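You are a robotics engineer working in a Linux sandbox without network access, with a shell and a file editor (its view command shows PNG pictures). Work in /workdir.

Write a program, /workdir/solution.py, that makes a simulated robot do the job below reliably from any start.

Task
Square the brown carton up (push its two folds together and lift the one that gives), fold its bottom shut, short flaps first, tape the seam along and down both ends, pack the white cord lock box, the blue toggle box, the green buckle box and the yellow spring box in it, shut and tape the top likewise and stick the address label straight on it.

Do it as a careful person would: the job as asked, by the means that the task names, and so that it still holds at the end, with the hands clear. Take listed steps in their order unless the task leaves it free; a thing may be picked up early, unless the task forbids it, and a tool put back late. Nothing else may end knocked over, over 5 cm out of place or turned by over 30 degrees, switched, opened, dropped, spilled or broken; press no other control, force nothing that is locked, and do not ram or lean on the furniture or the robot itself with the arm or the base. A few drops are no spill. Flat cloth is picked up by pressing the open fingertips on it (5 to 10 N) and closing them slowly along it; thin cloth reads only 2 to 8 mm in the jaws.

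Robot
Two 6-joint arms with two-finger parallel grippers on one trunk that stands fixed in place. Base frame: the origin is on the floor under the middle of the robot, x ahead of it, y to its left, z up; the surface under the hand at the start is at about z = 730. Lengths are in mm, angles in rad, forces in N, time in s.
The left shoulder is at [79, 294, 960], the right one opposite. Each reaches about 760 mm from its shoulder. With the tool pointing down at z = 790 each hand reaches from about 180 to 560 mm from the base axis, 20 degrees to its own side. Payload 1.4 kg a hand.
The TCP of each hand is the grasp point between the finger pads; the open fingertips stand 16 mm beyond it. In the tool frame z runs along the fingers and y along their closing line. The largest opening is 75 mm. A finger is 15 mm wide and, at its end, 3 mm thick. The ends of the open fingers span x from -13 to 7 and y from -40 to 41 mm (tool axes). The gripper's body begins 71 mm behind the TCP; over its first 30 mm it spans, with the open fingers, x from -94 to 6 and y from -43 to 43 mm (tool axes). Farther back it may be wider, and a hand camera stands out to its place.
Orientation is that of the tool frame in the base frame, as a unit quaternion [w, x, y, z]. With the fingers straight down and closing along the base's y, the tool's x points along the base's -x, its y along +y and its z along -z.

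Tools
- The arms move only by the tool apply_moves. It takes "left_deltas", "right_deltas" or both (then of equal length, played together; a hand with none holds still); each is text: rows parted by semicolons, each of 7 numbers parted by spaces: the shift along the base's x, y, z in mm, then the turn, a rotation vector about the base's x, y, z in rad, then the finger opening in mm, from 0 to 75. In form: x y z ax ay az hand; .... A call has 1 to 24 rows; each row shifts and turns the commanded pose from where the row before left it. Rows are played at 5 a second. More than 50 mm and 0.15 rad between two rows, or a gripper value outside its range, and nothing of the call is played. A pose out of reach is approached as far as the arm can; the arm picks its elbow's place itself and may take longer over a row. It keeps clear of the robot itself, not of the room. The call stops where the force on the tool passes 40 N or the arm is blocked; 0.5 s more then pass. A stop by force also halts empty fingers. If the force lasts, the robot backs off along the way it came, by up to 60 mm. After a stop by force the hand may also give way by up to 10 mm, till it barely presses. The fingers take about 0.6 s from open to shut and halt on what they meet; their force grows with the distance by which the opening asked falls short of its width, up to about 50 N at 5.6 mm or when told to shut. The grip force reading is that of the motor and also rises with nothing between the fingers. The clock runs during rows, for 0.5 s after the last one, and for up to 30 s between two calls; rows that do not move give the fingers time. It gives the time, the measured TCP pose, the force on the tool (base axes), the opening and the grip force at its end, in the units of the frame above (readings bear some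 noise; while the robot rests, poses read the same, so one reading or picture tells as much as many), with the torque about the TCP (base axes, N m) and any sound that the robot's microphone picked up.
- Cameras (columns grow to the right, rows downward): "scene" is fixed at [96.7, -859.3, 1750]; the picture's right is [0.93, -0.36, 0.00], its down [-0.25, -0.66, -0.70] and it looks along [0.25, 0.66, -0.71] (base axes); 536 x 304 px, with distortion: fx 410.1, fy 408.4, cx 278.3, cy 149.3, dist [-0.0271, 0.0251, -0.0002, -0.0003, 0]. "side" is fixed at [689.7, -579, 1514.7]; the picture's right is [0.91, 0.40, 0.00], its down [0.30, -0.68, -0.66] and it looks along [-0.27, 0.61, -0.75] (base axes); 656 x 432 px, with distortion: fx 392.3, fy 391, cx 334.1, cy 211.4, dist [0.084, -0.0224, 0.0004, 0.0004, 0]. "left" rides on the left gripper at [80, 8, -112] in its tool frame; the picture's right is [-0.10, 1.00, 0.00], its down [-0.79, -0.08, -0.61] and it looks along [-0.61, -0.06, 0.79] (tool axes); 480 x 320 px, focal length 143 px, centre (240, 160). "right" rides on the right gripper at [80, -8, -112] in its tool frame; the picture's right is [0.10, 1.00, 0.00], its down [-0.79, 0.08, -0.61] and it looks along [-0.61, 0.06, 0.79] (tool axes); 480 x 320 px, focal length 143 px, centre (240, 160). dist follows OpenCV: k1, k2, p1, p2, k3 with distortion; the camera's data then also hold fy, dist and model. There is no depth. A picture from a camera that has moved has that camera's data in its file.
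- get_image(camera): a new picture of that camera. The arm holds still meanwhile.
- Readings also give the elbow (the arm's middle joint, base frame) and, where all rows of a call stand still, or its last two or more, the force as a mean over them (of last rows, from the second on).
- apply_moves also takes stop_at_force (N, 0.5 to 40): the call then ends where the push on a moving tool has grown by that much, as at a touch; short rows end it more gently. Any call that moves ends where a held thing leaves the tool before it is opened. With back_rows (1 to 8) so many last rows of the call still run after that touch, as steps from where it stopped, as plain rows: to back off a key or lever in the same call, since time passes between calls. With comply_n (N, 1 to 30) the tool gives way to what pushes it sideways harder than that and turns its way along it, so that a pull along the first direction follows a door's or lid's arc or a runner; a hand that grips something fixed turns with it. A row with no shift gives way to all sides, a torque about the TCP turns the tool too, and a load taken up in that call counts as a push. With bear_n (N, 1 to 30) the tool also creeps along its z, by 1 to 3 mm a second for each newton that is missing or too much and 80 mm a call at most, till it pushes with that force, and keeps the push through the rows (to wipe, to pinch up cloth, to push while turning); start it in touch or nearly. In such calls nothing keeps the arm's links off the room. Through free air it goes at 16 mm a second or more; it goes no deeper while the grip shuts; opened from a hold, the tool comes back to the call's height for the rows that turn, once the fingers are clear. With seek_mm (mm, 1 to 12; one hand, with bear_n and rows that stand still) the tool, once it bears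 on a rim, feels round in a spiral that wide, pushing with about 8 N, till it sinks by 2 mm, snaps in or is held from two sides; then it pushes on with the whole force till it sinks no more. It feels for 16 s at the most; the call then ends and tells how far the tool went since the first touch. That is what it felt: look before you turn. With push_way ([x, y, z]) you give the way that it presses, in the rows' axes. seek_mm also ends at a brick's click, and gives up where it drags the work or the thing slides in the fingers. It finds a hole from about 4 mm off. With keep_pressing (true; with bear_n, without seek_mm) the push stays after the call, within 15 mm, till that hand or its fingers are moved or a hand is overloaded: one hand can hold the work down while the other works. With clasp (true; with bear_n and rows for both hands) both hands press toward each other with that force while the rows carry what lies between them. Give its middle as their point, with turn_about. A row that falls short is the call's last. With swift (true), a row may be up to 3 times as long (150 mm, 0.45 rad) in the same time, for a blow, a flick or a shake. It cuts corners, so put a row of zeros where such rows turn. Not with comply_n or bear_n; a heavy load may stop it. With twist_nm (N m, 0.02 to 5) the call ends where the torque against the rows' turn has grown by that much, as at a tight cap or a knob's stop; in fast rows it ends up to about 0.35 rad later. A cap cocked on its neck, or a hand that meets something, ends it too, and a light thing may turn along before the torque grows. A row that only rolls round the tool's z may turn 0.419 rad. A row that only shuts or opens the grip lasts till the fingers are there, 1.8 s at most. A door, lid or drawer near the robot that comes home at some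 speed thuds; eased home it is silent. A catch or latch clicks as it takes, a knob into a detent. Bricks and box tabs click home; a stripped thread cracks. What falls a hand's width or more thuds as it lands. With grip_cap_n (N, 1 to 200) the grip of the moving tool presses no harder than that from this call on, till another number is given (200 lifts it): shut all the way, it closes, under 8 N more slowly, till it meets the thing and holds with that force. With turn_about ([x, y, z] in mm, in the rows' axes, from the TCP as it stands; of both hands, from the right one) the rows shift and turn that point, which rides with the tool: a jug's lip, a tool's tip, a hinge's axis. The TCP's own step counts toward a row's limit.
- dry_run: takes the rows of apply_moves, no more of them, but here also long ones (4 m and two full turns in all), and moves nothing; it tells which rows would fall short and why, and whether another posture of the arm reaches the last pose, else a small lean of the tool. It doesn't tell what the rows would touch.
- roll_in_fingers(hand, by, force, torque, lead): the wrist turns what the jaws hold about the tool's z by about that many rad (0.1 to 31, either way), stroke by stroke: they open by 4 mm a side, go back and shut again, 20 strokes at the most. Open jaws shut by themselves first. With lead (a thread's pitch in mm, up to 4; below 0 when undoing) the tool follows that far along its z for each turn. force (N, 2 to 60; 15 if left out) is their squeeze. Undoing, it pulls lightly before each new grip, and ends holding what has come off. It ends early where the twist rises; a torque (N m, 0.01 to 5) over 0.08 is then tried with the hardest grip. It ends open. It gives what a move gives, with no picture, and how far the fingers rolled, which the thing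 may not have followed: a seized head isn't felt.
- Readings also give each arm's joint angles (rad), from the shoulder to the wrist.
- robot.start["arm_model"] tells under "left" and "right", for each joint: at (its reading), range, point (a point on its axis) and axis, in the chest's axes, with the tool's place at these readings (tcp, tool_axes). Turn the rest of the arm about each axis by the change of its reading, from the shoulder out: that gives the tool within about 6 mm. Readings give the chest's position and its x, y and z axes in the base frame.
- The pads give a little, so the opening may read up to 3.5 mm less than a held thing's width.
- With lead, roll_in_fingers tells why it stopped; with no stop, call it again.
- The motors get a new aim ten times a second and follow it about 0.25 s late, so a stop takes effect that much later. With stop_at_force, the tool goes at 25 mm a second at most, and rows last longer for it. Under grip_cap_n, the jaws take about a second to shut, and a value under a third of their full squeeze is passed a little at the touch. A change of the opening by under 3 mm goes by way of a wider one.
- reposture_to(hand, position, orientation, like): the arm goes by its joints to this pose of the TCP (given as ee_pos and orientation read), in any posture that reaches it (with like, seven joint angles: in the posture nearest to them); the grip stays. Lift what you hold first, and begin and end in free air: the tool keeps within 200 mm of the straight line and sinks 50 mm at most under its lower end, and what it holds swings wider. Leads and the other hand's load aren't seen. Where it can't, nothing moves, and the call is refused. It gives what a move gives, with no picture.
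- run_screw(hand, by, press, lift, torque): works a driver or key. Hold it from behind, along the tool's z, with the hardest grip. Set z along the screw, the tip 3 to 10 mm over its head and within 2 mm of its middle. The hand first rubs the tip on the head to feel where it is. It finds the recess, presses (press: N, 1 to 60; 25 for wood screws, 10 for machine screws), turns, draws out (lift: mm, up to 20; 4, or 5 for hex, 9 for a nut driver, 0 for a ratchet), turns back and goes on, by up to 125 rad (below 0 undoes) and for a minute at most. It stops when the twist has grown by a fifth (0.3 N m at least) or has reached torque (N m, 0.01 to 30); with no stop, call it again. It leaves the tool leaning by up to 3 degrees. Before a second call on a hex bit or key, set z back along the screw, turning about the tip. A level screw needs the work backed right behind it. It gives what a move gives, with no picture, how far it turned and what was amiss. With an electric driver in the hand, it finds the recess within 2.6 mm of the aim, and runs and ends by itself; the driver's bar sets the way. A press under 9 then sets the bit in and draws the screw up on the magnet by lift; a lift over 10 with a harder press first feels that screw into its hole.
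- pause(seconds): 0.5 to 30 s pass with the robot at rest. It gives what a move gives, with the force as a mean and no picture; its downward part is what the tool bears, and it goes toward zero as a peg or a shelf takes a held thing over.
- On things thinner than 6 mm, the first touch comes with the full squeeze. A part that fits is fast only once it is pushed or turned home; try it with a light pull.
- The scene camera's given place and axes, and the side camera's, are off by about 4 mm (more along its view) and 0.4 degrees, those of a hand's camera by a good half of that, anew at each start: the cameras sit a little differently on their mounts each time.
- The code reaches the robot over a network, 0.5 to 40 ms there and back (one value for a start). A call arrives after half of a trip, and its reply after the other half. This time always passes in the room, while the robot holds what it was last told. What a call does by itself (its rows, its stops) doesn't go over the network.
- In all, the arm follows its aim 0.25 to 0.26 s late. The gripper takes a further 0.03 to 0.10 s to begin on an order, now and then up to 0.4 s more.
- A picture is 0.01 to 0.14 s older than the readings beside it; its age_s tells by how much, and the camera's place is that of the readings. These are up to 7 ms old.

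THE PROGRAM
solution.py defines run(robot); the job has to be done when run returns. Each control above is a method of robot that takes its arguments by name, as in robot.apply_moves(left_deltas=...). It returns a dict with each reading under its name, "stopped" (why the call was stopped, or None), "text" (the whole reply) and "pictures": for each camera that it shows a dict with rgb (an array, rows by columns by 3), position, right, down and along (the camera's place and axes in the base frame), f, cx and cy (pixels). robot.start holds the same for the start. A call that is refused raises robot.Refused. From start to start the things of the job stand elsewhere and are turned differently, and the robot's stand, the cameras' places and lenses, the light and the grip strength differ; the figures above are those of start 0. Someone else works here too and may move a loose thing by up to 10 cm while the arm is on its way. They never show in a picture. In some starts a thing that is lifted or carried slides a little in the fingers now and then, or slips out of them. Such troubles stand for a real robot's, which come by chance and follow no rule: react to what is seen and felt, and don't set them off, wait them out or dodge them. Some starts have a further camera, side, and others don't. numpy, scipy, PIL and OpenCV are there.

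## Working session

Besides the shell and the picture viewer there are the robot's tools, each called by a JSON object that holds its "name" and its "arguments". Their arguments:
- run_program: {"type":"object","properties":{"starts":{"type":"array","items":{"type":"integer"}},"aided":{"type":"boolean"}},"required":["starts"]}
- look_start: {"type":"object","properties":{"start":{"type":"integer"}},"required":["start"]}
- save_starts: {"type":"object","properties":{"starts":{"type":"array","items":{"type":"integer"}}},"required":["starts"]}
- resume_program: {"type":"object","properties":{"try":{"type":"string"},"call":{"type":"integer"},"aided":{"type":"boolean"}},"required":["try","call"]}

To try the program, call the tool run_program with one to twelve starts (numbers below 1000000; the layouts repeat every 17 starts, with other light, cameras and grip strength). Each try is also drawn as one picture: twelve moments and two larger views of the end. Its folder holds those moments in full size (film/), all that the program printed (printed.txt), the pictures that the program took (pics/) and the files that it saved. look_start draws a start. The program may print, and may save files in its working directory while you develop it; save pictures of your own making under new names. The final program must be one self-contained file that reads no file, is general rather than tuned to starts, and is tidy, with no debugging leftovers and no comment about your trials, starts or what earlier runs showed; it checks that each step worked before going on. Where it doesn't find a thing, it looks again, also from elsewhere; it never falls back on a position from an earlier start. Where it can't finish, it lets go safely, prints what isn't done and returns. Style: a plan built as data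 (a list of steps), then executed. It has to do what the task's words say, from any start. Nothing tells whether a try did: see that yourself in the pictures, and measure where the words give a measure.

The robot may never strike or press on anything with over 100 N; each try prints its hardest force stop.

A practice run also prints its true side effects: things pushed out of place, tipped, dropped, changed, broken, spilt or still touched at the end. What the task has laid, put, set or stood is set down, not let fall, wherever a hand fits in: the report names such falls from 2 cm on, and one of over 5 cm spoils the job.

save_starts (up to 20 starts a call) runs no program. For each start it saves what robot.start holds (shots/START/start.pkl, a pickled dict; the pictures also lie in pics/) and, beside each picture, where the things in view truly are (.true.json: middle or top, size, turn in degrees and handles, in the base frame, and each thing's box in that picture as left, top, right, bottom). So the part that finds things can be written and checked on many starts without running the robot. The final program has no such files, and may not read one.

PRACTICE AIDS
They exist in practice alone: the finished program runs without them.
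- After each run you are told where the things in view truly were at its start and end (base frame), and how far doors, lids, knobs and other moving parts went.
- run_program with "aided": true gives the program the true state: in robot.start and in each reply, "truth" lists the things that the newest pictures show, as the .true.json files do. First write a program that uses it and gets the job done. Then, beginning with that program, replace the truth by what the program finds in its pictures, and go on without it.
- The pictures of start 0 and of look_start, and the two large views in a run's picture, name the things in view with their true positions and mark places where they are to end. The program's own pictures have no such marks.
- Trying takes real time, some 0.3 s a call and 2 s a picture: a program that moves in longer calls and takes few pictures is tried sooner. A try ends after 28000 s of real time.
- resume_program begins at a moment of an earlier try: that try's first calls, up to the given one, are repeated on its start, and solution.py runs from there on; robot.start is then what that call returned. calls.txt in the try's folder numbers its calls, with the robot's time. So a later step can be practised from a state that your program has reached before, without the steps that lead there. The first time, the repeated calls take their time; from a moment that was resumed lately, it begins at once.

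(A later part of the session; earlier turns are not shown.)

{"name": "run_program", "arguments": {"starts": [0,1,3,5,7,9,10,12], "aided": true}}

```text
start 0: the program ran to its end; ended at 633 s after 363 calls; force stops 0; side effects: pk gun is still touched; pk gun does not stay where it was left; picture: runs/078_start0/film.png
truly, at the start (base frame, mm): brown carton middle [360.0, -31.0, 732.0], turned -71.0 degrees; white cord lock box middle [332.0, 212.0, 748.0], turned 29.0 degrees; brown carton inside top [322.0, -44.0, 808.0], turned -71.0 degrees; blue toggle box middle [457.0, 361.0, 748.0], turned 37.0 degrees; green buckle box middle [471.0, 257.0, 748.0], turned 160.0 degrees; yellow spring box middle [592.0, 223.0, 748.0], turned 68.0 degrees; address label middle [638.0, -318.0, 805.0], turned -106.0 degrees; brown carton left bottom flap middle [273.0, -24.0, 738.0], turned to 0.0 degrees (shut 90.0, open 0.0); brown carton front bottom flap middle [280.0, -58.0, 732.0], turned to 0.0 degrees (shut 90.0, open 0.0); brown carton left wall middle [348.0, 2.0, 738.0], turned to 2.0 degrees (shut 90.0, open 0.0); brown carton back bottom flap middle [329.0, -200.0, 741.0], turned to 0.0 degrees (shut 90.0, open 0.0); brown carton left top flap middle [424.0, 28.0, 738.0], turned to 0.0 degrees (shut 90.0, open 0.0); brown carton back wall middle [408.0, -173.0, 741.0], turned to 178.0 degrees (shut 90.0, open 0.0); brown carton front top flap middle [439.0, -4.0, 732.0], turned to 0.0 degrees (shut 90.0, open 0.0); brown carton right bottom flap middle [344.0, -232.0, 734.0], turned to -0.0 degrees (shut 90.0, open 0.0); brown carton back top flap middle [488.0, -145.0, 741.0], turned to 0.0 degrees (shut 90.0, open 0.0)
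truly, at the end (base frame, mm): brown carton middle [339.0, -60.0, 851.0], turned -75.0 degrees; white cord lock box middle [345.0, 416.0, 748.0], turned 0.0 degrees; blue toggle box middle [457.0, 361.0, 748.0], turned 37.0 degrees; green buckle box middle [314.0, 325.0, 748.0], turned 180.0 degrees; yellow spring box middle [592.0, 223.0, 748.0], turned 68.0 degrees; address label middle [638.0, -318.0, 805.0], turned -106.0 degrees; brown carton back bottom flap middle [459.0, -32.0, 920.0], turned to 53.3 degrees (shut 90.0, open 0.0); red tape gun middle [439.0, -217.0, 972.0], turned -163.0 degrees; brown carton front bottom flap middle [368.0, -52.0, 920.0], turned to 53.4 degrees (shut 90.0, open 0.0); brown carton right bottom flap middle [434.0, -114.0, 887.0], turned to 99.0 degrees (shut 90.0, open 0.0); brown carton left bottom flap middle [393.0, 29.0, 887.0], turned to 99.2 degrees (shut 90.0, open 0.0); brown carton back wall middle [488.0, -24.0, 851.0], turned to 91.7 degrees (shut 90.0, open 0.0); brown carton right wall middle [443.0, -150.0, 851.0], turned to 88.3 degrees (shut 90.0, open 0.0); brown carton back top flap middle [487.0, -25.0, 768.0], turned to 1.5 degrees (shut 90.0, open 0.0); brown carton front top flap middle [339.0, -60.0, 768.0], turned to -0.4 degrees (shut 90.0, open 0.0); brown carton right top flap middle [442.0, -150.0, 772.0], turned to -0.0 degrees (shut 90.0, open 0.0)
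truly, parts that move: brown carton left bottom flap turns from 90 (shut) to 0 (open) degrees: 0 at the start, 0 to 163.9 on the way, 99.2 at the end; brown carton front bottom flap turns from 90 (shut) to 0 (open) degrees: 0 at the start, -1.1 to 90.5 on the way, 53.4 at the end; brown carton left wall turns from 90 (shut) to 0 (open) degrees: 2 at the start, 2 to 135 on the way, 88.3 at the end; brown carton back bottom flap turns from 90 (shut) to 0 (open) degrees: 0 at the start, -1.4 to 90.5 on the way, 53.3 at the end; brown carton left top flap turns from 90 (shut) to 0 (open) degrees: 0 at the start, 0 to 0 on the way, -0 at the end; brown carton back wall turns from 90 (shut) to 0 (open) degrees: 178 at the start, 45 to 178 on the way, 91.7 at the end; brown carton front top flap turns from 90 (shut) to 0 (open) degrees: 0 at the start, -0.6 to 4 on the way, -0.4 at the end; brown carton right bottom flap turns from 90 (shut) to 0 (open) degrees: -0 at the start, -0 to 163.7 on the way, 99 at the end
#71 open the flat carton: the arm stopped (stopped in row 20 (left hand): the held thing left the tool; the commanded pose is now the measured one)
#209 fold the far bottom flap: the long flap does not fold
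#318 tape the bottom from one end: the right hand has left its course
#359 tape the bottom from one end: the arm stopped (stopped in row 6 (right hand): the arm was blocked; the commanded pose is now the measured one)
END step 7 n lay_ready
    if poses_for(self.see(name)).merit < 4:
                 ~~~~~~~~^^^^^^
  File "/workdir/src/g_sight.py", line 241, in see
    for count, views in enumerate(self.glances(name, self.things[name])):
                                                     ~~~~~~~~~~~^^^^^^
KeyError: 'gun'
 #363 sim 633 real 1125 cpu 63 pics 115

start 1: the program ran to its end; ended at 510 s after 284 calls; force stops 0; side effects: pk gun is still touched; picture: runs/078_start1/film.png
truly, at the start (base frame, mm): white cord lock box middle [693.0, 300.0, 748.0], turned -23.0 degrees; brown carton inside top [458.0, 123.0, 808.0], turned -90.0 degrees; blue toggle box middle [652.0, 437.0, 748.0], turned -132.0 degrees; green buckle box middle [469.0, 429.0, 748.0], turned -12.0 degrees; yellow spring box middle [538.0, 504.0, 748.0], turned -176.0 degrees; address label middle [693.0, -257.0, 805.0], turned -90.0 degrees; brown carton back bottom flap middle [414.0, -27.0, 741.0], turned to 0.0 degrees (shut 90.0, open 0.0); brown carton front bottom flap middle [414.0, 123.0, 732.0], turned to 0.0 degrees (shut 90.0, open 0.0); brown carton back wall middle [498.0, -27.0, 741.0], turned to 178.0 degrees (shut 90.0, open 0.0); brown carton left bottom flap middle [418.0, 158.0, 738.0], turned to 0.0 degrees (shut 90.0, open 0.0); brown carton left wall middle [498.0, 158.0, 738.0], turned to 2.0 degrees (shut 90.0, open 0.0); brown carton back top flap middle [582.0, -27.0, 741.0], turned to 0.0 degrees (shut 90.0, open 0.0); brown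 carton left top flap middle [578.0, 158.0, 738.0], turned to 0.0 degrees (shut 90.0, open 0.0); brown carton front top flap middle [582.0, 123.0, 732.0], turned to 0.0 degrees (shut 90.0, open 0.0)
truly, at the end (base frame, mm): brown carton middle [358.0, -96.0, 851.0], turned -58.0 degrees; white cord lock box middle [693.0, 300.0, 748.0], turned -23.0 degrees; brown carton inside top [424.0, -56.0, 891.0], turned -58.0 degrees; blue toggle box middle [652.0, 437.0, 748.0], turned -132.0 degrees; green buckle box middle [469.0, 429.0, 748.0], turned -12.0 degrees; yellow spring box middle [538.0, 504.0, 748.0], turned -176.0 degrees; address label middle [693.0, -257.0, 805.0], turned -90.0 degrees; brown carton back bottom flap middle [461.0, -28.0, 920.0], turned to 53.6 degrees (shut 90.0, open 0.0); brown carton front bottom flap middle [384.0, -80.0, 920.0], turned to 53.4 degrees (shut 90.0, open 0.0); red tape gun middle [510.0, -236.0, 1010.0], turned 131.0 degrees; brown carton left bottom flap middle [385.0, 9.0, 887.0], turned to 99.6 degrees (shut 90.0, open 0.0); brown carton left wall middle [364.0, 41.0, 851.0], turned to 91.6 degrees (shut 90.0, open 0.0); brown carton right bottom flap middle [461.0, -118.0, 887.0], turned to 99.6 degrees (shut 90.0, open 0.0); brown carton back wall middle [487.0, -12.0, 851.0], turned to 88.4 degrees (shut 90.0, open 0.0); brown carton right wall middle [481.0, -150.0, 851.0], turned to 91.6 degrees (shut 90.0, open 0.0); brown carton back top flap middle [486.0, -13.0, 768.0], turned to 1.0 degrees (shut 90.0, open 0.0)
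truly, parts that move: brown carton back bottom flap turns from 90 (shut) to 0 (open) degrees: 0 at the start, -1.4 to 90.9 on the way, 53.6 at the end; brown carton front bottom flap turns from 90 (shut) to 0 (open) degrees: 0 at the start, -1.5 to 90.6 on the way, 53.4 at the end; brown carton back wall turns from 90 (shut) to 0 (open) degrees: 178 at the start, 45 to 178 on the way, 88.4 at the end; brown carton left bottom flap turns from 90 (shut) to 0 (open) degrees: 0 at the start, 0 to 163.8 on the way, 99.6 at the end; brown carton left wall turns from 90 (shut) to 0 (open) degrees: 2 at the start, 2 to 135 on the way, 91.6 at the end; brown carton back top flap turns from 90 (shut) to 0 (open) degrees: 0 at the start, 0 to 2.5 on the way, 1 at the end; brown carton left top flap turns from 90 (shut) to 0 (open) degrees: 0 at the start, 0 to 0 on the way, -0 at the end; brown carton front top flap turns from 90 (shut) to 0 (open) degrees: 0 at the start, -0.3 to 2.7 on the way, 0.3 at the end
#235 tape the bottom from one end: the flaps are not held down
#279 tape the bottom from one end: the right hand has left its course
END step 7 n lay_ready
    if poses_for(self.see(name)).merit < 4:
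                 ~~~~~~~~^^^^^^
  File "/workdir/src/g_sight.py", line 241, in see
    for count, views in enumerate(self.glances(name, self.things[name])):
                                                     ~~~~~~~~~~~^^^^^^
KeyError: 'gun'
 #284 sim 509 real 872 cpu 56 pics 98

start 3: the program ran to its end; ended at 1221 s after 737 calls; force stops 0; side effects: pk carton left top is still touched; pk carton back top is still touched; picture: runs/078_start3/film.png
truly, at the start (base frame, mm): white cord lock box middle [338.0, 340.0, 748.0], turned 19.0 degrees; brown carton inside top [427.0, 41.0, 808.0], turned -99.0 degrees; blue toggle box middle [306.0, 223.0, 748.0], turned -28.0 degrees; green buckle box middle [527.0, 240.0, 748.0], turned 88.0 degrees; yellow spring box middle [605.0, 399.0, 748.0], turned 111.0 degrees; address label middle [632.0, -307.0, 805.0], turned -54.0 degrees; brown carton back bottom flap middle [359.0, -100.0, 741.0], turned to 0.0 degrees (shut 90.0, open 0.0); brown carton front bottom flap middle [383.0, 48.0, 732.0], turned to 0.0 degrees (shut 90.0, open 0.0); brown carton right bottom flap middle [357.0, -135.0, 734.0], turned to -0.0 degrees (shut 90.0, open 0.0); brown carton left bottom flap middle [392.0, 82.0, 738.0], turned to 0.0 degrees (shut 90.0, open 0.0); brown carton back wall middle [441.0, -113.0, 741.0], turned to 178.0 degrees (shut 90.0, open 0.0); brown carton right wall middle [436.0, -148.0, 734.0], turned to 2.0 degrees (shut 90.0, open 0.0); brown carton left wall middle [471.0, 69.0, 738.0], turned to 2.0 degrees (shut 90.0, open 0.0); brown carton back top flap middle [524.0, -127.0, 741.0], turned to 0.0 degrees (shut 90.0, open 0.0); brown carton front top flap middle [548.0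, 21.0, 732.0], turned to 0.0 degrees (shut 90.0, open 0.0); brown carton right top flap middle [515.0, -161.0, 734.0], turned to -0.0 degrees (shut 90.0, open 0.0)
truly, at the end (base frame, mm): brown carton middle [278.0, -80.0, 777.0], turned 99.0 degrees; white cord lock box middle [362.0, -116.0, 755.0], turned 6.0 degrees; brown carton inside top [354.0, -68.0, 738.0], turned 99.0 degrees; green buckle box middle [361.0, -126.0, 790.0], turned 8.0 degrees; yellow spring box middle [341.0, -66.0, 787.0], turned -172.0 degrees; address label middle [632.0, -307.0, 805.0], turned -54.0 degrees; brown carton back top flap middle [403.0, -54.0, 851.0], turned to 43.0 degrees (shut 90.0, open 0.0); brown carton left top flap middle [363.0, -138.0, 814.0], turned to 97.0 degrees (shut 90.0, open 0.0); brown carton left wall middle [371.0, -176.0, 777.0], turned to 87.5 degrees (shut 90.0, open 0.0); brown carton back wall middle [429.0, -50.0, 777.0], turned to 92.5 degrees (shut 90.0, open 0.0); brown carton left bottom flap middle [363.0, -138.0, 735.0], turned to 89.7 degrees (shut 90.0, open 0.0); brown carton front top flap middle [277.0, -81.0, 861.0], turned to -1.4 degrees (shut 90.0, open 0.0); brown carton right top flap middle [343.0, 8.0, 813.0], turned to 99.6 degrees (shut 90.0, open 0.0); brown carton front bottom flap middle [316.0, -74.0, 732.0], turned to 90.0 degrees (shut 90.0, open 0.0); brown carton back bottom flap middle [391.0, -56.0, 732.0], turned to 90.0 degrees (shut 90.0, open 0.0); brown carton right wall middle [336.0, 45.0, 777.0], turned to 87.5 degrees (shut 90.0, open 0.0)
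truly, parts that move: brown carton back bottom flap turns from 90 (shut) to 0 (open) degrees: 0 at the start, 0 to 90.9 on the way, 90 at the end; brown carton front bottom flap turns from 90 (shut) to 0 (open) degrees: 0 at the start, 0 to 90.6 on the way, 90 at the end; brown carton right bottom flap turns from 90 (shut) to 0 (open) degrees: -0 at the start, -0 to 163.6 on the way, 94.2 at the end; brown carton left bottom flap turns from 90 (shut) to 0 (open) degrees: 0 at the start, 0 to 163.7 on the way, 89.7 at the end; brown carton back wall turns from 90 (shut) to 0 (open) degrees: 178 at the start, 45 to 178 on the way, 92.5 at the end; brown carton right wall turns from 90 (shut) to 0 (open) degrees: 2 at the start, 2 to 135 on the way, 87.5 at the end; brown carton left wall turns from 90 (shut) to 0 (open) degrees: 2 at the start, 2 to 135 on the way, 87.5 at the end; brown carton back top flap turns from 90 (shut) to 0 (open) degrees: 0 at the start, -0.2 to 43 on the way, 43 at the end
#234 tape the bottom from one end: the flaps are not held down
#371 tape the bottom from the other end: the right hand has left its course
#424 tape the bottom from the other end: the right hand has left its course
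#706 fold the far top flap: the arm stopped (out of reach)
#737 fold the far top flap: the long flap does not fold
END step 17 troubles #737 sim 1221 real 2244 cpu 94 pics 241

start 5: the program ran to its end; ended at 632 s after 363 calls; force stops 0; side effects: pk gun is still touched; picture: runs/078_start5/film.png
truly, at the start (base frame, mm): brown carton middle [464.0, -10.0, 732.0], turned -48.0 degrees; white cord lock box middle [430.0, 217.0, 748.0], turned -160.0 degrees; brown carton inside top [435.0, -37.0, 808.0], turned -48.0 degrees; blue toggle box middle [477.0, 323.0, 748.0], turned -153.0 degrees; green buckle box middle [626.0, 172.0, 748.0], turned 34.0 degrees; yellow spring box middle [599.0, 427.0, 748.0], turned 106.0 degrees; address label middle [790.0, -240.0, 805.0], turned -116.0 degrees; brown carton left bottom flap middle [381.0, -38.0, 738.0], turned to 0.0 degrees (shut 90.0, open 0.0); brown carton front bottom flap middle [402.0, -66.0, 732.0], turned to 0.0 degrees (shut 90.0, open 0.0); brown carton left wall middle [441.0, 16.0, 738.0], turned to 2.0 degrees (shut 90.0, open 0.0); brown carton left top flap middle [500.0, 69.0, 738.0], turned to 0.0 degrees (shut 90.0, open 0.0); brown carton back bottom flap middle [502.0, -178.0, 741.0], turned to 0.0 degrees (shut 90.0, open 0.0); brown carton front top flap middle [527.0, 46.0, 732.0], turned to 0.0 degrees (shut 90.0, open 0.0); brown carton right bottom flap middle [528.0, -201.0, 734.0], turned to -0.0 degrees (shut 90.0, open 0.0); brown carton back wall middle [564.0, -122.0, 741.0], turned to 178.0 degrees (shut 90.0, open 0.0); brown carton back top flap middle [627.0, -66.0, 741.0], turned to 0.0 degrees (shut 90.0, open 0.0)
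truly, at the end (base frame, mm): brown carton middle [479.0, 70.0, 851.0], turned 130.0 degrees; white cord lock box middle [404.0, 416.0, 748.0], turned -180.0 degrees; brown carton inside top [420.0, 20.0, 891.0], turned 130.0 degrees; blue toggle box middle [477.0, 323.0, 748.0], turned -153.0 degrees; green buckle box middle [626.0, 172.0, 748.0], turned 34.0 degrees; yellow spring box middle [599.0, 427.0, 748.0], turned 106.0 degrees; address label middle [790.0, -240.0, 805.0], turned -116.0 degrees; brown carton right bottom flap middle [374.0, 77.0, 887.0], turned to 100.0 degrees (shut 90.0, open 0.0); brown carton front bottom flap middle [450.0, 45.0, 897.0], turned to 90.8 degrees (shut 90.0, open 0.0); brown carton back bottom flap middle [392.0, -7.0, 897.0], turned to 90.5 degrees (shut 90.0, open 0.0); red tape gun middle [529.0, -144.0, 1010.0], turned 135.0 degrees; brown carton right wall middle [349.0, 105.0, 851.0], turned to 91.0 degrees (shut 90.0, open 0.0); brown carton left bottom flap middle [468.0, -38.0, 887.0], turned to 99.1 degrees (shut 90.0, open 0.0); brown carton back wall middle [363.0, -31.0, 851.0], turned to 89.0 degrees (shut 90.0, open 0.0); brown carton left wall middle [493.0, -66.0, 851.0], turned to 91.0 degrees (shut 90.0, open 0.0); brown carton right top flap middle [349.0, 105.0, 772.0], turned to -0.0 degrees (shut 90.0, open 0.0)
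truly, parts that move: brown carton left bottom flap turns from 90 (shut) to 0 (open) degrees: 0 at the start, 0 to 163.1 on the way, 99.1 at the end; brown carton front bottom flap turns from 90 (shut) to 0 (open) degrees: 0 at the start, -0.9 to 90.9 on the way, 90.8 at the end; brown carton left wall turns from 90 (shut) to 0 (open) degrees: 2 at the start, 2 to 135 on the way, 91 at the end; brown carton left top flap turns from 90 (shut) to 0 (open) degrees: 0 at the start, 0 to 0 on the way, 0 at the end; brown carton back bottom flap turns from 90 (shut) to 0 (open) degrees: 0 at the start, -0.8 to 90.7 on the way, 90.5 at the end; brown carton front top flap turns from 90 (shut) to 0 (open) degrees: 0 at the start, -1.5 to 3 on the way, 0.2 at the end; brown carton right bottom flap turns from 90 (shut) to 0 (open) degrees: -0 at the start, -0.1 to 163.2 on the way, 100 at the end; brown carton back wall turns from 90 (shut) to 0 (open) degrees: 178 at the start, 45 to 178 on the way, 89 at the end
#358 tape the bottom from the other end: the right hand has left its course
END step 9 n lay_ready
    if poses_for(self.see(name)).merit < 4:
                 ~~~~~~~~^^^^^^
  File "/workdir/src/g_sight.py", line 241, in see
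    for count, views in enumerate(self.glances(name, self.things[name])):
                                                     ~~~~~~~~~~~^^^^^^
KeyError: 'gun'
 #363 sim 632 real 1089 cpu 72 pics 123

start 7: the program ran to its end; ended at 575 s after 329 calls; force stops 0; side effects: none; picture: runs/078_start7/film.png
truly, at the start (base frame, mm): white cord lock box middle [598.0, 183.0, 748.0], turned 31.0 degrees; brown carton inside top [365.0, 108.0, 808.0], turned -89.0 degrees; blue toggle box middle [323.0, 342.0, 748.0], turned -47.0 degrees; green buckle box middle [601.0, 33.0, 748.0], turned 62.0 degrees; yellow spring box middle [455.0, 328.0, 748.0], turned -171.0 degrees; address label middle [607.0, -334.0, 805.0], turned -54.0 degrees; brown carton back bottom flap middle [324.0, -43.0, 741.0], turned to 0.0 degrees (shut 90.0, open 0.0); brown carton right bottom flap middle [329.0, -78.0, 734.0], turned to -0.0 degrees (shut 90.0, open 0.0); brown carton back wall middle [408.0, -41.0, 741.0], turned to 178.0 degrees (shut 90.0, open 0.0); brown carton right wall middle [409.0, -76.0, 734.0], turned to 2.0 degrees (shut 90.0, open 0.0); brown carton left bottom flap middle [324.0, 142.0, 738.0], turned to 0.0 degrees (shut 90.0, open 0.0); brown carton front bottom flap middle [321.0, 107.0, 732.0], turned to 0.0 degrees (shut 90.0, open 0.0); brown carton left wall middle [404.0, 144.0, 738.0], turned to 2.0 degrees (shut 90.0, open 0.0); brown carton back top flap middle [492.0, -39.0, 741.0], turned to 0.0 degrees (shut 90.0, open 0.0); brown carton right top flap middle [488.0, -74.0, 734.0], turned to -0.0 degrees (shut 90.0, open 0.0); brown carton left top flap middle [483.0, 146.0, 738.0], turned to 0.0 degrees (shut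 90.0, open 0.0)
truly, at the end (base frame, mm): brown carton middle [339.0, -2.0, 851.0], turned -87.0 degrees; white cord lock box middle [598.0, 183.0, 748.0], turned 31.0 degrees; blue toggle box middle [323.0, 342.0, 748.0], turned -47.0 degrees; green buckle box middle [601.0, 33.0, 748.0], turned 62.0 degrees; yellow spring box middle [455.0, 328.0, 748.0], turned -171.0 degrees; address label middle [607.0, -334.0, 805.0], turned -54.0 degrees; red tape gun middle [464.0, -399.0, 776.0], turned 91.0 degrees; brown carton right bottom flap middle [422.0, -75.0, 887.0], turned to 99.4 degrees (shut 90.0, open 0.0); brown carton right wall middle [422.0, -112.0, 851.0], turned to 87.4 degrees (shut 90.0, open 0.0); brown carton front bottom flap middle [370.0, 0.0, 920.0], turned to 53.4 degrees (shut 90.0, open 0.0); brown carton right top flap middle [422.0, -112.0, 772.0], turned to -0.0 degrees (shut 90.0, open 0.0); brown carton back bottom flap middle [462.0, -1.0, 920.0], turned to 53.2 degrees (shut 90.0, open 0.0); brown carton front top flap middle [340.0, -2.0, 768.0], turned to 0.8 degrees (shut 90.0, open 0.0); brown carton left bottom flap middle [410.0, 73.0, 887.0], turned to 99.4 degrees (shut 90.0, open 0.0); label feeder middle [628.0, -319.0, 767.0], turned -54.0 degrees; brown carton back wall middle [493.0, 0.0, 851.0], turned to 92.6 degrees (shut 90.0, open 0.0)
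truly, parts that move: brown carton back bottom flap turns from 90 (shut) to 0 (open) degrees: 0 at the start, 0 to 90.8 on the way, 53.2 at the end; brown carton right bottom flap turns from 90 (shut) to 0 (open) degrees: -0 at the start, -0 to 163.8 on the way, 99.4 at the end; brown carton back wall turns from 90 (shut) to 0 (open) degrees: 178 at the start, 45 to 178 on the way, 92.6 at the end; brown carton right wall turns from 90 (shut) to 0 (open) degrees: 2 at the start, 2 to 135 on the way, 87.4 at the end; brown carton left bottom flap turns from 90 (shut) to 0 (open) degrees: 0 at the start, 0 to 163.8 on the way, 99.4 at the end; brown carton front bottom flap turns from 90 (shut) to 0 (open) degrees: 0 at the start, 0 to 90.6 on the way, 53.4 at the end; brown carton left wall turns from 90 (shut) to 0 (open) degrees: 2 at the start, 2 to 135 on the way, 87.4 at the end; brown carton back top flap turns from 90 (shut) to 0 (open) degrees: 0 at the start, -1.3 to 1 on the way, 0.9 at the end
#191 fold the near bottom flap: the arm stopped (out of reach)
#239 tape the bottom from one end: the carton has moved
#274 tape the bottom from one end: the flaps are not held down
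#300 tape the bottom from one end: the arm stopped (stopped in row 8 (right hand): the held thing left the tool; the commanded pose is now the measured one)
#329 tape the bottom from one end: the gun is not to be seen
END step 7 troubles #329 sim 575 real 984 cpu 73 pics 113

start 9: the program ran to its end; ended at 1560 s after 939 calls; force stops 0; side effects: pk locks broken; pk carton back top is still touched; pk carton front top is still touched; pk gun is still touched; picture: runs/078_start9/film.png
truly, at the start (base frame, mm): white cord lock box middle [373.0, 212.0, 748.0], turned -74.0 degrees; brown carton inside top [414.0, 15.0, 808.0], turned -106.0 degrees; blue toggle box middle [292.0, 322.0, 748.0], turned 14.0 degrees; green buckle box middle [547.0, 243.0, 748.0], turned 58.0 degrees; yellow spring box middle [434.0, 345.0, 748.0], turned -71.0 degrees; address label middle [685.0, -301.0, 805.0], turned -91.0 degrees; brown carton back bottom flap middle [329.0, -116.0, 741.0], turned to 0.0 degrees (shut 90.0, open 0.0); brown carton right bottom flap middle [322.0, -151.0, 734.0], turned to -0.0 degrees (shut 90.0, open 0.0); brown carton back wall middle [409.0, -140.0, 741.0], turned to 178.0 degrees (shut 90.0, open 0.0); brown carton front bottom flap middle [371.0, 27.0, 732.0], turned to 0.0 degrees (shut 90.0, open 0.0); brown carton right wall middle [399.0, -174.0, 734.0], turned to 2.0 degrees (shut 90.0, open 0.0); brown carton left bottom flap middle [385.0, 60.0, 738.0], turned to 0.0 degrees (shut 90.0, open 0.0); brown carton left wall middle [461.0, 37.0, 738.0], turned to 2.0 degrees (shut 90.0, open 0.0); brown carton back top flap middle [489.0, -164.0, 741.0], turned to 0.0 degrees (shut 90.0, open 0.0);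 brown carton right top flap middle [476.0, -197.0, 734.0], turned to -0.0 degrees (shut 90.0, open 0.0); brown carton front top flap middle [532.0, -20.0, 732.0], turned to 0.0 degrees (shut 90.0, open 0.0)
truly, at the end (base frame, mm): brown carton middle [521.0, 85.0, 777.0], turned -92.0 degrees; address label middle [685.0, -301.0, 805.0], turned -91.0 degrees; brown carton left top flap middle [447.0, 159.0, 819.0], turned to 89.9 degrees (shut 90.0, open 0.0); brown carton back top flap middle [405.0, 85.0, 823.0], turned to 90.1 degrees (shut 90.0, open 0.0); brown carton front top flap middle [483.0, 86.0, 823.0], turned to 90.2 degrees (shut 90.0, open 0.0); red tape gun middle [435.0, -122.0, 989.0], turned 64.0 degrees; brown carton left wall middle [448.0, 197.0, 777.0], turned to 88.5 degrees (shut 90.0, open 0.0); brown carton back wall middle [367.0, 86.0, 777.0], turned to 91.5 degrees (shut 90.0, open 0.0); brown carton right top flap middle [441.0, 11.0, 813.0], turned to 99.4 degrees (shut 90.0, open 0.0); brown carton right wall middle [440.0, -26.0, 777.0], turned to 88.5 degrees (shut 90.0, open 0.0); carton leaflet middle [727.0, 24.0, 863.0], turned -95.0 degrees; label feeder middle [711.0, -302.0, 767.0], turned -91.0 degrees
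truly, parts that move: brown carton back bottom flap turns from 90 (shut) to 0 (open) degrees: 0 at the start, 0 to 90.6 on the way, 89.9 at the end; brown carton right bottom flap turns from 90 (shut) to 0 (open) degrees: -0 at the start, -0 to 163.7 on the way, 89.7 at the end; brown carton back wall turns from 90 (shut) to 0 (open) degrees: 178 at the start, 45 to 178 on the way, 91.5 at the end; brown carton front bottom flap turns from 90 (shut) to 0 (open) degrees: 0 at the start, 0 to 90.5 on the way, 89.9 at the end; brown carton right wall turns from 90 (shut) to 0 (open) degrees: 2 at the start, 2 to 135 on the way, 88.5 at the end; brown carton left bottom flap turns from 90 (shut) to 0 (open) degrees: 0 at the start, 0 to 163.6 on the way, 89.7 at the end; brown carton left wall turns from 90 (shut) to 0 (open) degrees: 2 at the start, 2 to 135 on the way, 88.5 at the end; brown carton back top flap turns from 90 (shut) to 0 (open) degrees: 0 at the start, -1.5 to 90.6 on the way, 90.1 at the end
#332 tape the bottom from the other end: the right hand has left its course
#383 tape the bottom from the other end: the right hand has left its course
#435 tape the bottom from the other end: the gun has slid in the fingers
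#472 tape the bottom from the other end: the gun has slid in the fingers
#939 tape the top from the other end: the gun has slid in the fingers
END step 21 troubles #939 sim 1560 real 2780 cpu 124 pics 316

start 10: the program ran to its end; ended at 762 s after 437 calls; force stops 0; side effects: pk gun is still touched; picture: runs/078_start10/film.png
truly, at the start (base frame, mm): white cord lock box middle [570.0, 158.0, 748.0], turned 14.0 degrees; brown carton inside top [472.0, -46.0, 808.0], turned -96.0 degrees; blue toggle box middle [483.0, 324.0, 748.0], turned -38.0 degrees; green buckle box middle [713.0, 143.0, 748.0], turned 82.0 degrees; yellow spring box middle [691.0, 337.0, 748.0], turned 1.0 degrees; address label middle [680.0, -236.0, 805.0], turned -107.0 degrees; brown carton back bottom flap middle [411.0, -190.0, 741.0], turned to 0.0 degrees (shut 90.0, open 0.0); brown carton front bottom flap middle [428.0, -41.0, 732.0], turned to 0.0 degrees (shut 90.0, open 0.0); brown carton left bottom flap middle [436.0, -7.0, 738.0], turned to 0.0 degrees (shut 90.0, open 0.0); brown carton back wall middle [495.0, -199.0, 741.0], turned to 178.0 degrees (shut 90.0, open 0.0); brown carton right wall middle [491.0, -235.0, 734.0], turned to 2.0 degrees (shut 90.0, open 0.0); brown carton left wall middle [515.0, -16.0, 738.0], turned to 2.0 degrees (shut 90.0, open 0.0); brown carton back top flap middle [578.0, -209.0, 741.0], turned to 0.0 degrees (shut 90.0, open 0.0); brown carton right top flap middle [570.0, -243.0, 734.0], turned to -0.0 degrees (shut 90.0, open 0.0); brown carton front top flap middle [595.0, -60.0, 732.0], turned to 0.0 degrees (shut 90.0, open 0.0); brown carton left top flap middle [595.0, -24.0, 738.0], turned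 to 0.0 degrees (shut 90.0, open 0.0)
truly, at the end (base frame, mm): brown carton middle [370.0, 48.0, 851.0], turned -85.0 degrees; white cord lock box middle [435.0, 192.0, 748.0], turned 1.0 degrees; blue toggle box middle [483.0, 324.0, 748.0], turned -38.0 degrees; green buckle box middle [713.0, 143.0, 748.0], turned 82.0 degrees; yellow spring box middle [691.0, 337.0, 748.0], turned 1.0 degrees; address label middle [680.0, -236.0, 805.0], turned -106.0 degrees; brown carton right wall middle [457.0, -60.0, 851.0], turned to 87.4 degrees (shut 90.0, open 0.0); red tape gun middle [557.0, -241.0, 793.0], turned 132.0 degrees; brown carton right top flap middle [456.0, -60.0, 772.0], turned to 0.7 degrees (shut 90.0, open 0.0); brown carton right bottom flap middle [455.0, -23.0, 887.0], turned to 99.4 degrees (shut 90.0, open 0.0); brown carton front bottom flap middle [401.0, 50.0, 920.0], turned to 53.0 degrees (shut 90.0, open 0.0); brown carton back wall middle [524.0, 54.0, 851.0], turned to 92.6 degrees (shut 90.0, open 0.0); brown carton back bottom flap middle [495.0, 52.0, 922.0], turned to 48.4 degrees (shut 90.0, open 0.0); brown carton front top flap middle [371.0, 48.0, 768.0], turned to 1.1 degrees (shut 90.0, open 0.0); brown carton back top flap middle [524.0, 54.0, 768.0], turned to 0.4 degrees (shut 90.0, open 0.0); label feeder middle [705.0, -244.0, 767.0], turned -106.0 degrees
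truly, parts that move: brown carton back bottom flap turns from 90 (shut) to 0 (open) degrees: 0 at the start, -1.5 to 90.5 on the way, 48.4 at the end; brown carton front bottom flap turns from 90 (shut) to 0 (open) degrees: 0 at the start, -5.2 to 90.5 on the way, 53 at the end; brown carton left bottom flap turns from 90 (shut) to 0 (open) degrees: 0 at the start, 0 to 163.3 on the way, 98.9 at the end; brown carton back wall turns from 90 (shut) to 0 (open) degrees: 178 at the start, 45 to 178 on the way, 92.6 at the end; brown carton right wall turns from 90 (shut) to 0 (open) degrees: 2 at the start, 2 to 135 on the way, 87.4 at the end; brown carton left wall turns from 90 (shut) to 0 (open) degrees: 2 at the start, 2 to 135 on the way, 87.4 at the end; brown carton back top flap turns from 90 (shut) to 0 (open) degrees: 0 at the start, -1.1 to 3.1 on the way, 0.4 at the end; brown carton right top flap turns from 90 (shut) to 0 (open) degrees: -0 at the start, -0 to 0.7 on the way, 0.7 at the end
#304 tape the bottom from one end: the right hand has left its course
#358 tape the bottom from one end: the arm stopped (stopped in row 6 (right hand): the arm was blocked; the commanded pose is now the measured one)
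#393 tape the bottom from one end: the flaps are not held down
#418 tape the bottom from one end: the arm stopped (stopped in row 3 (right hand): the held thing left the tool; the commanded pose is now the measured one)
#437 tape the bottom from one end: the gun is not to be seen
END step 7 troubles #437 sim 762 real 1324 cpu 76 pics 145

start 12: the program ran to its end; ended at 986 s after 520 calls; force stops 0; side effects: none; picture: runs/078_start12/film.png
truly, at the start (base frame, mm): brown carton middle [313.0, 15.0, 732.0], turned -78.0 degrees; white cord lock box middle [428.0, 255.0, 748.0], turned 20.0 degrees; brown carton inside top [274.0, 6.0, 808.0], turned -78.0 degrees; blue toggle box middle [240.0, 374.0, 748.0], turned -153.0 degrees; green buckle box middle [542.0, 69.0, 748.0], turned -104.0 degrees; yellow spring box middle [406.0, 441.0, 748.0], turned -133.0 degrees; address label middle [543.0, -307.0, 805.0], turned -90.0 degrees; brown carton front bottom flap middle [231.0, -3.0, 732.0], turned to 0.0 degrees (shut 90.0, open 0.0); brown carton left bottom flap middle [227.0, 33.0, 738.0], turned to 0.0 degrees (shut 90.0, open 0.0); brown carton left wall middle [305.0, 49.0, 738.0], turned to 2.0 degrees (shut 90.0, open 0.0); brown carton back bottom flap middle [261.0, -149.0, 741.0], turned to 0.0 degrees (shut 90.0, open 0.0); brown carton back wall middle [343.0, -132.0, 741.0], turned to 178.0 degrees (shut 90.0, open 0.0); brown carton left top flap middle [384.0, 65.0, 738.0], turned to 0.0 degrees (shut 90.0, open 0.0); brown carton front top flap middle [395.0, 32.0, 732.0], turned to 0.0 degrees (shut 90.0, open 0.0); brown carton right bottom flap middle [272.0, -183.0, 734.0], turned to -0.0 degrees (shut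 90.0, open 0.0); brown carton right wall middle [351.0, -167.0, 734.0], turned to 2.0 degrees (shut 90.0, open 0.0)
truly, at the end (base frame, mm): brown carton middle [436.0, 20.0, 732.0], turned 90.0 degrees; white cord lock box middle [428.0, 255.0, 748.0], turned 20.0 degrees; blue toggle box middle [240.0, 374.0, 748.0], turned -153.0 degrees; green buckle box middle [554.0, 64.0, 748.0], turned -90.0 degrees; yellow spring box middle [406.0, 441.0, 748.0], turned -133.0 degrees; address label middle [543.0, -307.0, 805.0], turned -90.0 degrees; brown carton left wall middle [437.0, -89.0, 809.0], turned to 87.4 degrees (shut 90.0, open 0.0); brown carton right wall middle [435.0, 135.0, 809.0], turned to 87.4 degrees (shut 90.0, open 0.0); brown carton left top flap middle [357.0, -89.0, 809.0], turned to 0.2 degrees (shut 90.0, open 0.0); brown carton right top flap middle [355.0, 134.0, 808.0], turned to 0.0 degrees (shut 90.0, open 0.0); brown carton right bottom flap middle [472.0, 97.0, 810.0], turned to 97.9 degrees (shut 90.0, open 0.0); brown carton back bottom flap middle [482.0, 27.0, 847.0], turned to 90.0 degrees (shut 90.0, open 0.0); brown carton back wall middle [436.0, 26.0, 885.0], turned to 92.6 degrees (shut 90.0, open 0.0); brown carton front bottom flap middle [481.0, 20.0, 770.0], turned to 90.3 degrees (shut 90.0, open 0.0); brown carton back top flap middle [352.0, 26.0, 885.0], turned to 0.2 degrees (shut 90.0, open 0.0); brown carton front top flap middle [352.0, 19.0, 733.0], turned to 1.2 degrees (shut 90.0, open 0.0)
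truly, parts that move: brown carton front bottom flap turns from 90 (shut) to 0 (open) degrees: 0 at the start, -1.5 to 90.6 on the way, 90.3 at the end; brown carton left bottom flap turns from 90 (shut) to 0 (open) degrees: 0 at the start, 0 to 163.9 on the way, 98.7 at the end; brown carton left wall turns from 90 (shut) to 0 (open) degrees: 2 at the start, 2 to 135 on the way, 87.4 at the end; brown carton back bottom flap turns from 90 (shut) to 0 (open) degrees: 0 at the start, -1.5 to 90.6 on the way, 90 at the end; brown carton back wall turns from 90 (shut) to 0 (open) degrees: 178 at the start, 45 to 178 on the way, 92.6 at the end; brown carton left top flap turns from 90 (shut) to 0 (open) degrees: 0 at the start, 0 to 0.3 on the way, 0.2 at the end; brown carton front top flap turns from 90 (shut) to 0 (open) degrees: 0 at the start, -0.5 to 2.2 on the way, 1.2 at the end; brown carton right bottom flap turns from 90 (shut) to 0 (open) degrees: -0 at the start, -0 to 163.4 on the way, 97.9 at the end
#242 tape the bottom from one end: the flaps are not held down
#377 tape the bottom from the other end: the right hand has left its course
#489 stand the carton top up: not yet as it should be
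#507 stand the carton top up: not yet as it should be
#520 stand the carton top up: not yet as it should be
END step 11 troubles #520 sim 986 real 1776 cpu 167 pics 168
```

```bash
cd /workdir
tools/lg 78 9 . 225 480 | cut -c1-150
```

```text
#228 confirm carton 94/10 d1.6 ls 410,-9/103 sk3 [90 51 90 51] err [-5 1 0] 0.1 sk3 fl[99 53 100 53]
#232 confirm carton 76/4 d1.2 ls 410,-8/103 sk2 [90 90 90 90] err [-5 2 0] 0.2 sk3 fl[99 90 100 90]
#233 held right 77/61 d1.2 lrs 456,-219/75 err [-6 -1 -2] -10.1 tilt 91
#239 steer L[-3 2 1][0 0 19] R[0 -3 -1][-1 -5 -5]
#240 steer L[-3 2 1][-1 1 18] R[-2 -4 -4][0 -5 -5]
#241 steer L[-2 2 1][0 1 19] R[-1 -2 -3][1 -4 -6]
#246 steer L[-2 1 2][-1 1 18] R[-3 -4 -4][0 0 -2]
#247 steer L[-2 1 2][-1 0 19] R[-3 -5 -3][-1 -1 2]
#248 steer L[-2 1 2][0 1 19] R[1 -7 -3][0 -1 2]
#249 steer L[-2 1 2][-1 0 20] R[3 -8 -3][0 -1 1]
#249 tacked L[-2 1 2][-1 0 20] R[3 -8 -3][0 -1 1]
#252 steer L[0 -1 0][1 0 1] R[3 -11 -3][0 -1 1]
#253 steer L[0 -1 0][1 -1 1] R[4 -10 -3][-1 -1 2]
#254 steer L[0 -1 0][1 0 1] R[6 -8 -2][1 -2 1]
 !! 255 heard: snap
#255 cut L[0 -1 0][1 0 0] R[0 -2 3][-1 0 -1] true 416,-19/104 sk3 [99 90 100 90] roller [136 -1 0] swing -24 axis [1 57 0]
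#257 put gun 388,-384/74
#266 see carton 142/5 d1.3 ls 413,-19/104 sk2 [90 90 90 90] err [-3 0 0] 0.3 sk3 fl[99 90 100 nan]
#266 tape [7 7 6 6 6 6 6 6 7 7]
== 8 turn the carton round #266 470s real 837 cpu 47
#266 confirm white 29/4 d2.1 ls 369,214/-74 err [-4 2 0] 0.3
#266 confirm blue 106/8 d1.1 ls 287,326/14 err [-5 4 0] -0.4
#266 confirm yellow 78/32 d1.5 ls 430,349/-71 err [-4 4 0] 0.1
#267 confirm gun 105/11 d0.6 lrs 387,-386/74 err [-6 0 0] 0.5
#267 confirm green 82/5 d2.2 ls 543,246/-122 err [-4 3 0] 0.3
#267 clasp 460,0/45 [28, 30]
#274 confirm carton 121/3 d1.0 lrs 412,-19/104 sk3 [90 90 90 90] err [-5 0 0] 0.3 sk3 fl[nan 90 100 90]
#281 see carton 173/13 d0.8 lrs 461,-1/47 sk3 [90 90 90 90] err [-6 2 0] -0.4 sk3 fl[nan 90 99 90]
#281 confirm white 8/1 d7.1 rs 366,215/-77 err [-7 3 0] -2.7
#281 confirm blue 42/10 d4.0 s 286,328/13 err [-6 6 0] -1.2
#281 confirm yellow 21/3 d7.0 s 421,354/-74 err [-13 9 0] -3.2
#281 confirm gun 156/21 d0.7 lrs 388,-387/74
#281 confirm green 48/1 d2.1 rs 541,242/-122 err [-6 -1 0] -0.1
#281 clasp 450,0/-50 [30, 20]
#289 confirm carton 121/16 d0.9 lrs 463,-1/47 sk2 [90 90 90 90] err [-4 2 0] 0.1 sk3 fl[nan 90 99 90]
#296 see carton 119/16 d1.3 lrs 452,0/132 sk2 [90 90 90 90] err [-3 3 0] -0.8 sk3 fl[99 90 99 90]
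== 9 tape the bottom from the other end #296 518s real 903 cpu 51
#296 see gun 85/7 d1.0 ls 387,-386/74
#302 confirm gun 97/6 d0.6 lrs 387,-386/73 err [-6 0 0] 0.3
#314 confirm carton 83/12 d1.5 ls 451,-1/133 sk2 [90 90 90 90] err [-5 1 0] -0.0 sk3 fl[99 90 99 90]
#318 confirm carton 69/6 d1.3 ls 452,-0/133 sk3 [90 90 90 90] err [-4 3 0] -0.2 sk3 fl[99 90 99 90]
#319 held right 93/35 d1.1 lrs 590,-158/122 err [-4 2 -2] 16.4 tilt 92
#324 steer L[2 -1 4][0 0 7] R[-15 12 -2][2 -3 -4]
#325 steer L[1 -1 3][0 0 9] R[-17 10 -8][2 -3 -4]
#326 steer L[1 -1 3][-1 0 9] R[-18 10 -9][1 -2 -5]
#331 steer L[2 -1 3][2 1 9] R[-6 -9 -20][0 -1 -4]
#332 TROUBLE tape the bottom from the other end: the right hand has left its course
#334 put gun 387,-386/73
#346 see carton 211/17 d0.9 lrs 435,21/136 sk3 [90 90 90 90] err [-5 4 0] -0.2 sk3 fl[99 90 99 90]
#346 see gun 193/31 d0.7 lrs 386,-387/72 err [-6 1 0] 0.4
#351 confirm gun 117/13 d0.6 lrs 386,-388/72 err [-6 0 0] 0.3
#364 confirm carton 80/15 d1.6 ls 436,21/136 sk3 [90 90 90 90] err [-4 4 0] -0.3 sk3 fl[99 90 99 90]
#368 confirm carton 66/31 d1.5 ls 436,21/137 sk3 [90 90 90 90] err [-4 4 0] 0.3 sk3 fl[99 90 99 90]
#369 held right 101/33 d1.2 lrs 586,-130/107 err [-2 1 0] -2.2 tilt 92
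#375 steer L[1 -2 4][0 0 6] R[-20 14 -2][2 -2 -5]
#376 steer L[1 -2 4][0 1 8] R[-22 12 -7][1 -2 -5]
#377 steer L[1 -2 4][0 1 7] R[-22 13 -8][1 -1 -5]
#382 steer L[2 -2 4][0 -1 8] R[-10 -6 -20][0 0 -3]
#383 TROUBLE tape the bottom from the other end: the right hand has left its course
#385 put gun 386,-388/72
#397 see carton 169/33 d1.0 lrs 413,44/140 sk2 [90 90 90 90] err [-5 3 0] -0.4 sk3 fl[99 90 99 90]
#397 confirm white 27/1 d2.1 lrs 369,216/-74 err [-3 2 0] 0.6
#397 confirm blue 85/7 d1.1 ls 289,326/14 err [-3 4 0] -0.3
#397 confirm yellow 86/26 d1.5 lrs 431,349/-71 err [-3 4 0] -0.5
#397 confirm gun 211/24 d0.6 lrs 386,-390/71 err [-6 0 0] 0.1
#397 confirm green 88/4 d2.2 lrs 544,246/-122 err [-3 3 0] -0.4
#397 clasp 440,-0/105 [30, 30]
#404 confirm carton 139/14 d0.9 lrs 412,42/140 sk2 [90 90 90 90] err [-6 1 0] -0.3 sk3 fl[99 90 nan 90]
#411 see carton 173/16 d0.9 lrs 439,-0/106 sk4 [90 90 90 90] err [-5 3 0] -0.1 sk3 fl[99 90 99 90]
#411 see gun 98/14 d0.9 ls 386,-390/71
#417 confirm gun 113/21 d0.6 lrs 386,-390/71 err [-6 0 0] -0.4
#430 confirm carton 100/2 d1.1 ls 439,-1/106 sk2 [90 90 90 90] err [-4 2 0] 0.3 sk3 fl[99 90 99 90]
#434 confirm carton 101/9 d0.9 ls 442,-1/106 sk2 [90 90 90 90] err [-4 1 0] -0.1 sk3 fl[99 90 99 90]
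#435 held right 33/56 d1.4 lrs 491,-205/100 err [-6 0 -3] 16.6 tilt 92
#435 TROUBLE tape the bottom from the other end: the gun has slid in the fingers
#437 put gun 386,-390/71
#449 see carton 196/49 d0.9 lrs 441,0/106 sk3 [90 90 90 90] err [-4 3 0] 0.5 sk3 fl[99 90 99 nan]
#449 see gun 194/18 d0.7 lrs 384,-389/70 err [-6 0 0] 0.4
#454 confirm gun 107/9 d0.6 lrs 384,-389/70 err [-6 0 0] 0.1
#467 confirm carton 100/2 d1.0 ls 441,-0/106 sk2 [90 90 90 90] err [-5 2 0] 0.2 sk3 fl[99 90 99 90]
#471 confirm carton 103/9 d0.9 ls 445,2/106 sk2 [90 90 90 90] err [-4 3 0] -0.1 sk3 fl[99 90 99 90]
#472 held right 39/50 d1.4 lrs 493,-204/84 err [-5 -1 -3] -0.0 tilt 91
#472 TROUBLE tape the bottom from the other end: the gun has slid in the fingers
#474 put gun 384,-389/70
```

```bash
cd /workdir && for a in "0 290 362" "1 228 283" "3 228 236" "3 355 425" "5 340 362" "7 232 302" "10 285 420" "12 236 243" "12 360 378"; do set -- $a; echo "--- $1"; tools/lg 78 $1 'TROUBLE|held|steer|confirm carton|!!' $2 $3 | cut -c1-125 | sed -E 's/steer L\[[^]]*\]\[[^]]*\]/st/; s/confirm carton/cc/; s/tape the bottom from//'; done
```

```text
--- 0
#301 cc 77/11 d1.3 ls 420,-82/108 sk3 [90 51 90 49] err [5 2 0] 0.0 sk3 fl[99 53 99 50]
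#305 cc 46/14 d1.4 ls 421,-82/107 sk2 [90 90 90 90] err [6 3 0] -0.8 sk3 fl[99 83 99 78]
#306 held right 95/27 d1.3 lrs 479,-284/90 err [4 -1 1] -2.6 tilt 91
#310 st R[-9 14 2][3 -3 -5]
#311 st R[-10 13 -3][2 -4 -5]
#312 st R[-10 13 -3][1 -2 -6]
#317 st R[-11 -6 -18][0 -1 -3]
#318 TROUBLE  one end: the right hand has left its course
#347 cc 90/8 d1.2 ls 406,-37/106 sk3 [90 51 90 49] err [5 3 0] -0.2 sk3 fl[99 53 99 50]
#351 cc 66/1 d1.2 ls 407,-35/105 sk2 [90 90 90 90] err [4 5 0] -1.2 sk3 fl[99 90 99 90]
#352 held right 92/22 d1.3 lrs 464,-239/93 err [5 0 0] -3.8 tilt 91
#358 st R[2 -3 2][2 -4 -3]
 !! 359 stopped in row 6 (right hand): the arm was blocked; the commanded pose is now the measured one
#359 TROUBLE  one end: the arm stopped (stopped in row 6 (right hand): the arm was blocked; the commanded
 !! 360 stopped in row 10 (right hand): the arm was blocked; the commanded pose is now the measured one
--- 1
#231 cc 75/8 d2.1 ls 403,-46/87 sk2 [90 51 90 50] err [7 1 0] 1.2 sk3 fl[100 53 100 54]
#235 cc 47/16 d3.2 ls 433,-57/82 sk-2 [90 90 90 90] lies err [36 -9 -42] -3.7 sk3 fl[100 91 nan 91]
#235 TROUBLE  one end: the flaps are not held down
#268 cc 73/8 d3.4 ls 447,-80/121 sk1 [90 90 90 90] err [4 4 0] 0.0 sk3 fl[100 53 100 54]
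#272 cc 51/10 d1.8 ls 449,-84/121 sk2 [90 90 90 90] err [6 1 0] 0.1 sk3 fl[100 80 100 79]
#273 held right 86/18 d1.4 lrs 559,-262/55 err [4 0 -2] -12.7 tilt 94
#279 TROUBLE  one end: the right hand has left its course
--- 3
#230 cc 119/11 d1.7 ls 411,-7/102 sk2 [90 53 90 52] err [3 -1 0] -0.5 sk3 fl[100 53 100 54]
#234 cc 76/10 d1.1 ls 411,-7/102 sk3 [54 90 90 90] err [3 -1 0] -0.2 sk3 fl[100 90 100 90]
#234 TROUBLE  one end: the flaps are not held down
--- 3
#356 cc 73/7 d1.5 ls 451,0/132 sk2 [90 90 90 90] err [4 -1 0] 0.1 sk2 fl[99 90 99 90]
#357 held right 116/24 d1.3 lrs 589,-163/120 err [4 -1 0] 10.9 tilt 92
#363 st R[-15 13 2][4 -2 -4]
#364 st R[-17 11 -6][1 -3 -5]
#365 st R[-18 10 -7][1 -2 -6]
#370 st R[-7 -8 -15][2 0 -4]
#371 TROUBLE  the other end: the right hand has left its course
#405 cc 98/7 d1.3 ls 436,19/134 sk3 [90 90 90 90] err [4 -1 0] -0.2 sk3 fl[99 90 99 90]
#409 cc 80/5 d1.6 ls 437,19/135 sk2 [90 90 90 90] err [5 -1 0] 0.0 sk3 fl[99 90 99 90]
#410 held right 111/23 d1.4 lrs 579,-132/108 err [3 -1 0] -14.8 tilt 91
#416 st R[-15 13 1][2 -3 -4]
#417 st R[-17 11 -3][3 -2 -5]
#418 st R[-18 10 -5][3 -2 -5]
#423 st R[-8 -10 -16][1 -1 -4]
#424 TROUBLE  the other end: the right hand has left its course
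--- 5
#347 cc 99/5 d1.3 ls 449,-6/130 sk-2 [90 90 90 90] err [3 0 0] -0.7 sk-1 fl[101 91 99 91]
#351 cc 63/20 d1.4 ls 450,-5/130 sk0 [90 90 90 90] err [5 1 0] -0.2 sk-1 fl[100 91 99 91]
#352 held right 103/13 d1.7 lrs 579,-172/88 err [5 -7 0] -20.2 tilt 91
#358 TROUBLE  the other end: the right hand has left its course
--- 7
#239 cc 82/6 d1.9 ls 410,1/93 sk2 [90 90 90 51] err [-6 2 0] -0.3 sk3 fl[99 53 99 52]
#239 TROUBLE  one end: the carton has moved
#270 cc 109/15 d1.4 ls 412,1/93 sk2 [90 51 90 51] err [-4 2 0] -0.3 sk3 fl[99 53 99 52]
#274 cc 60/6 d1.5 ls 410,2/93 sk3 [26 90 90 90] err [-6 3 0] -0.4 sk3 fl[99 90 99 90]
#274 TROUBLE  one end: the flaps are not held down
 !! 300 stopped in row 8 (right hand): the held thing left the tool; the commanded pose is now the measured one
#300 TROUBLE  one end: the arm stopped (stopped in row 8 (right hand): the held thing left the tool; the 
--- 10
#287 cc 76/15 d1.3 ls 468,-53/105 sk3 [90 50 90 50] err [7 -1 0] 0.2 sk3 fl[99 53 100 51]
#291 cc 59/8 d1.3 ls 469,-53/104 sk3 [90 90 90 90] err [8 -1 0] 0.0 sk3 fl[99 88 100 87]
#292 held right 107/18 d1.4 lrs 520,-259/75 err [6 -5 -2] -13.4 tilt 91
#297 st R[-4 9 0][2 -3 -4]
#298 st R[-5 9 -4][1 -4 -5]
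#299 st R[-3 10 -4][1 -4 -6]
#303 st R[-2 -7 -8][0 -1 -2]
#304 TROUBLE  one end: the right hand has left its course
 !! 307 heard: snap
#324 cc 174/8 d0.9 lrs 457,-20/100 sk3 [90 53 90 52] err [8 -2 0] 0.3 sk3 fl[99 53 100 52]
#346 cc 52/30 d1.7 ls 471,-1/89 sk2 [90 54 90 60] err [7 -1 0] -0.1 sk3 fl[99 53 100 52]
#350 cc 55/17 d1.6 ls 471,-1/90 sk4 [90 90 90 90] err [7 -1 0] 1.0 sk3 fl[99 90 100 90]
#351 held right 95/36 d1.2 lrs 465,-213/84 err [5 -5 -3] 5.2 tilt 91
#357 st R[1 -3 -1][-1 -7 -4]
 !! 358 stopped in row 6 (right hand): the arm was blocked; the commanded pose is now the measured one
#358 TROUBLE  one end: the arm stopped (stopped in row 6 (right hand): the arm was blocked; the commanded
#389 cc 26/0 d1.9 s 477,0/89 sk2 [90 54 90 55] err [7 -1 0] -0.2 sk2 fl[99 53 100 53]
#393 cc 63/24 d1.4 ls 455,18/98 sk0 [90 45 90 90] err [9 -2 0] -2.1 sk3 fl[99 53 99 53]
#393 TROUBLE  one end: the flaps are not held down
 !! 417 heard: thud
 !! 418 stopped in row 3 (right hand): the held thing left the tool; the commanded pose is now the measured one
#418 TROUBLE  one end: the arm stopped (stopped in row 3 (right hand): the held thing left the tool; the 
--- 12
#238 cc 94/12 d1.5 ls 381,-50/88 sk3 [90 51 90 52] err [-5 2 0] 0.4 sk3 fl[100 53 99 53]
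#242 cc 67/15 d1.8 ls 410,-54/88 sk0 [90 90 90 90] lies err [24 -2 -41] 0.5 sk3 fl[100 91 99 91]
#242 TROUBLE  one end: the flaps are not held down
--- 12
#363 cc 68/10 d1.4 ls 392,-1/141 sk4 [90 90 90 90] err [-7 4 0] 0.1 sk3 fl[99 90 100 90]
#364 held right 102/23 d1.2 lrs 552,-139/147 err [-4 1 0] 21.4 tilt 91
#370 st R[-17 11 -2][4 -1 -4]
#371 st R[-18 10 -7][3 -2 -5]
#372 st R[-18 10 -8][1 -2 -5]
#376 st R[-5 -5 -11][1 0 -3]
 !! 377 heard: snap
#377 TROUBLE  the other end: the right hand has left its course
```

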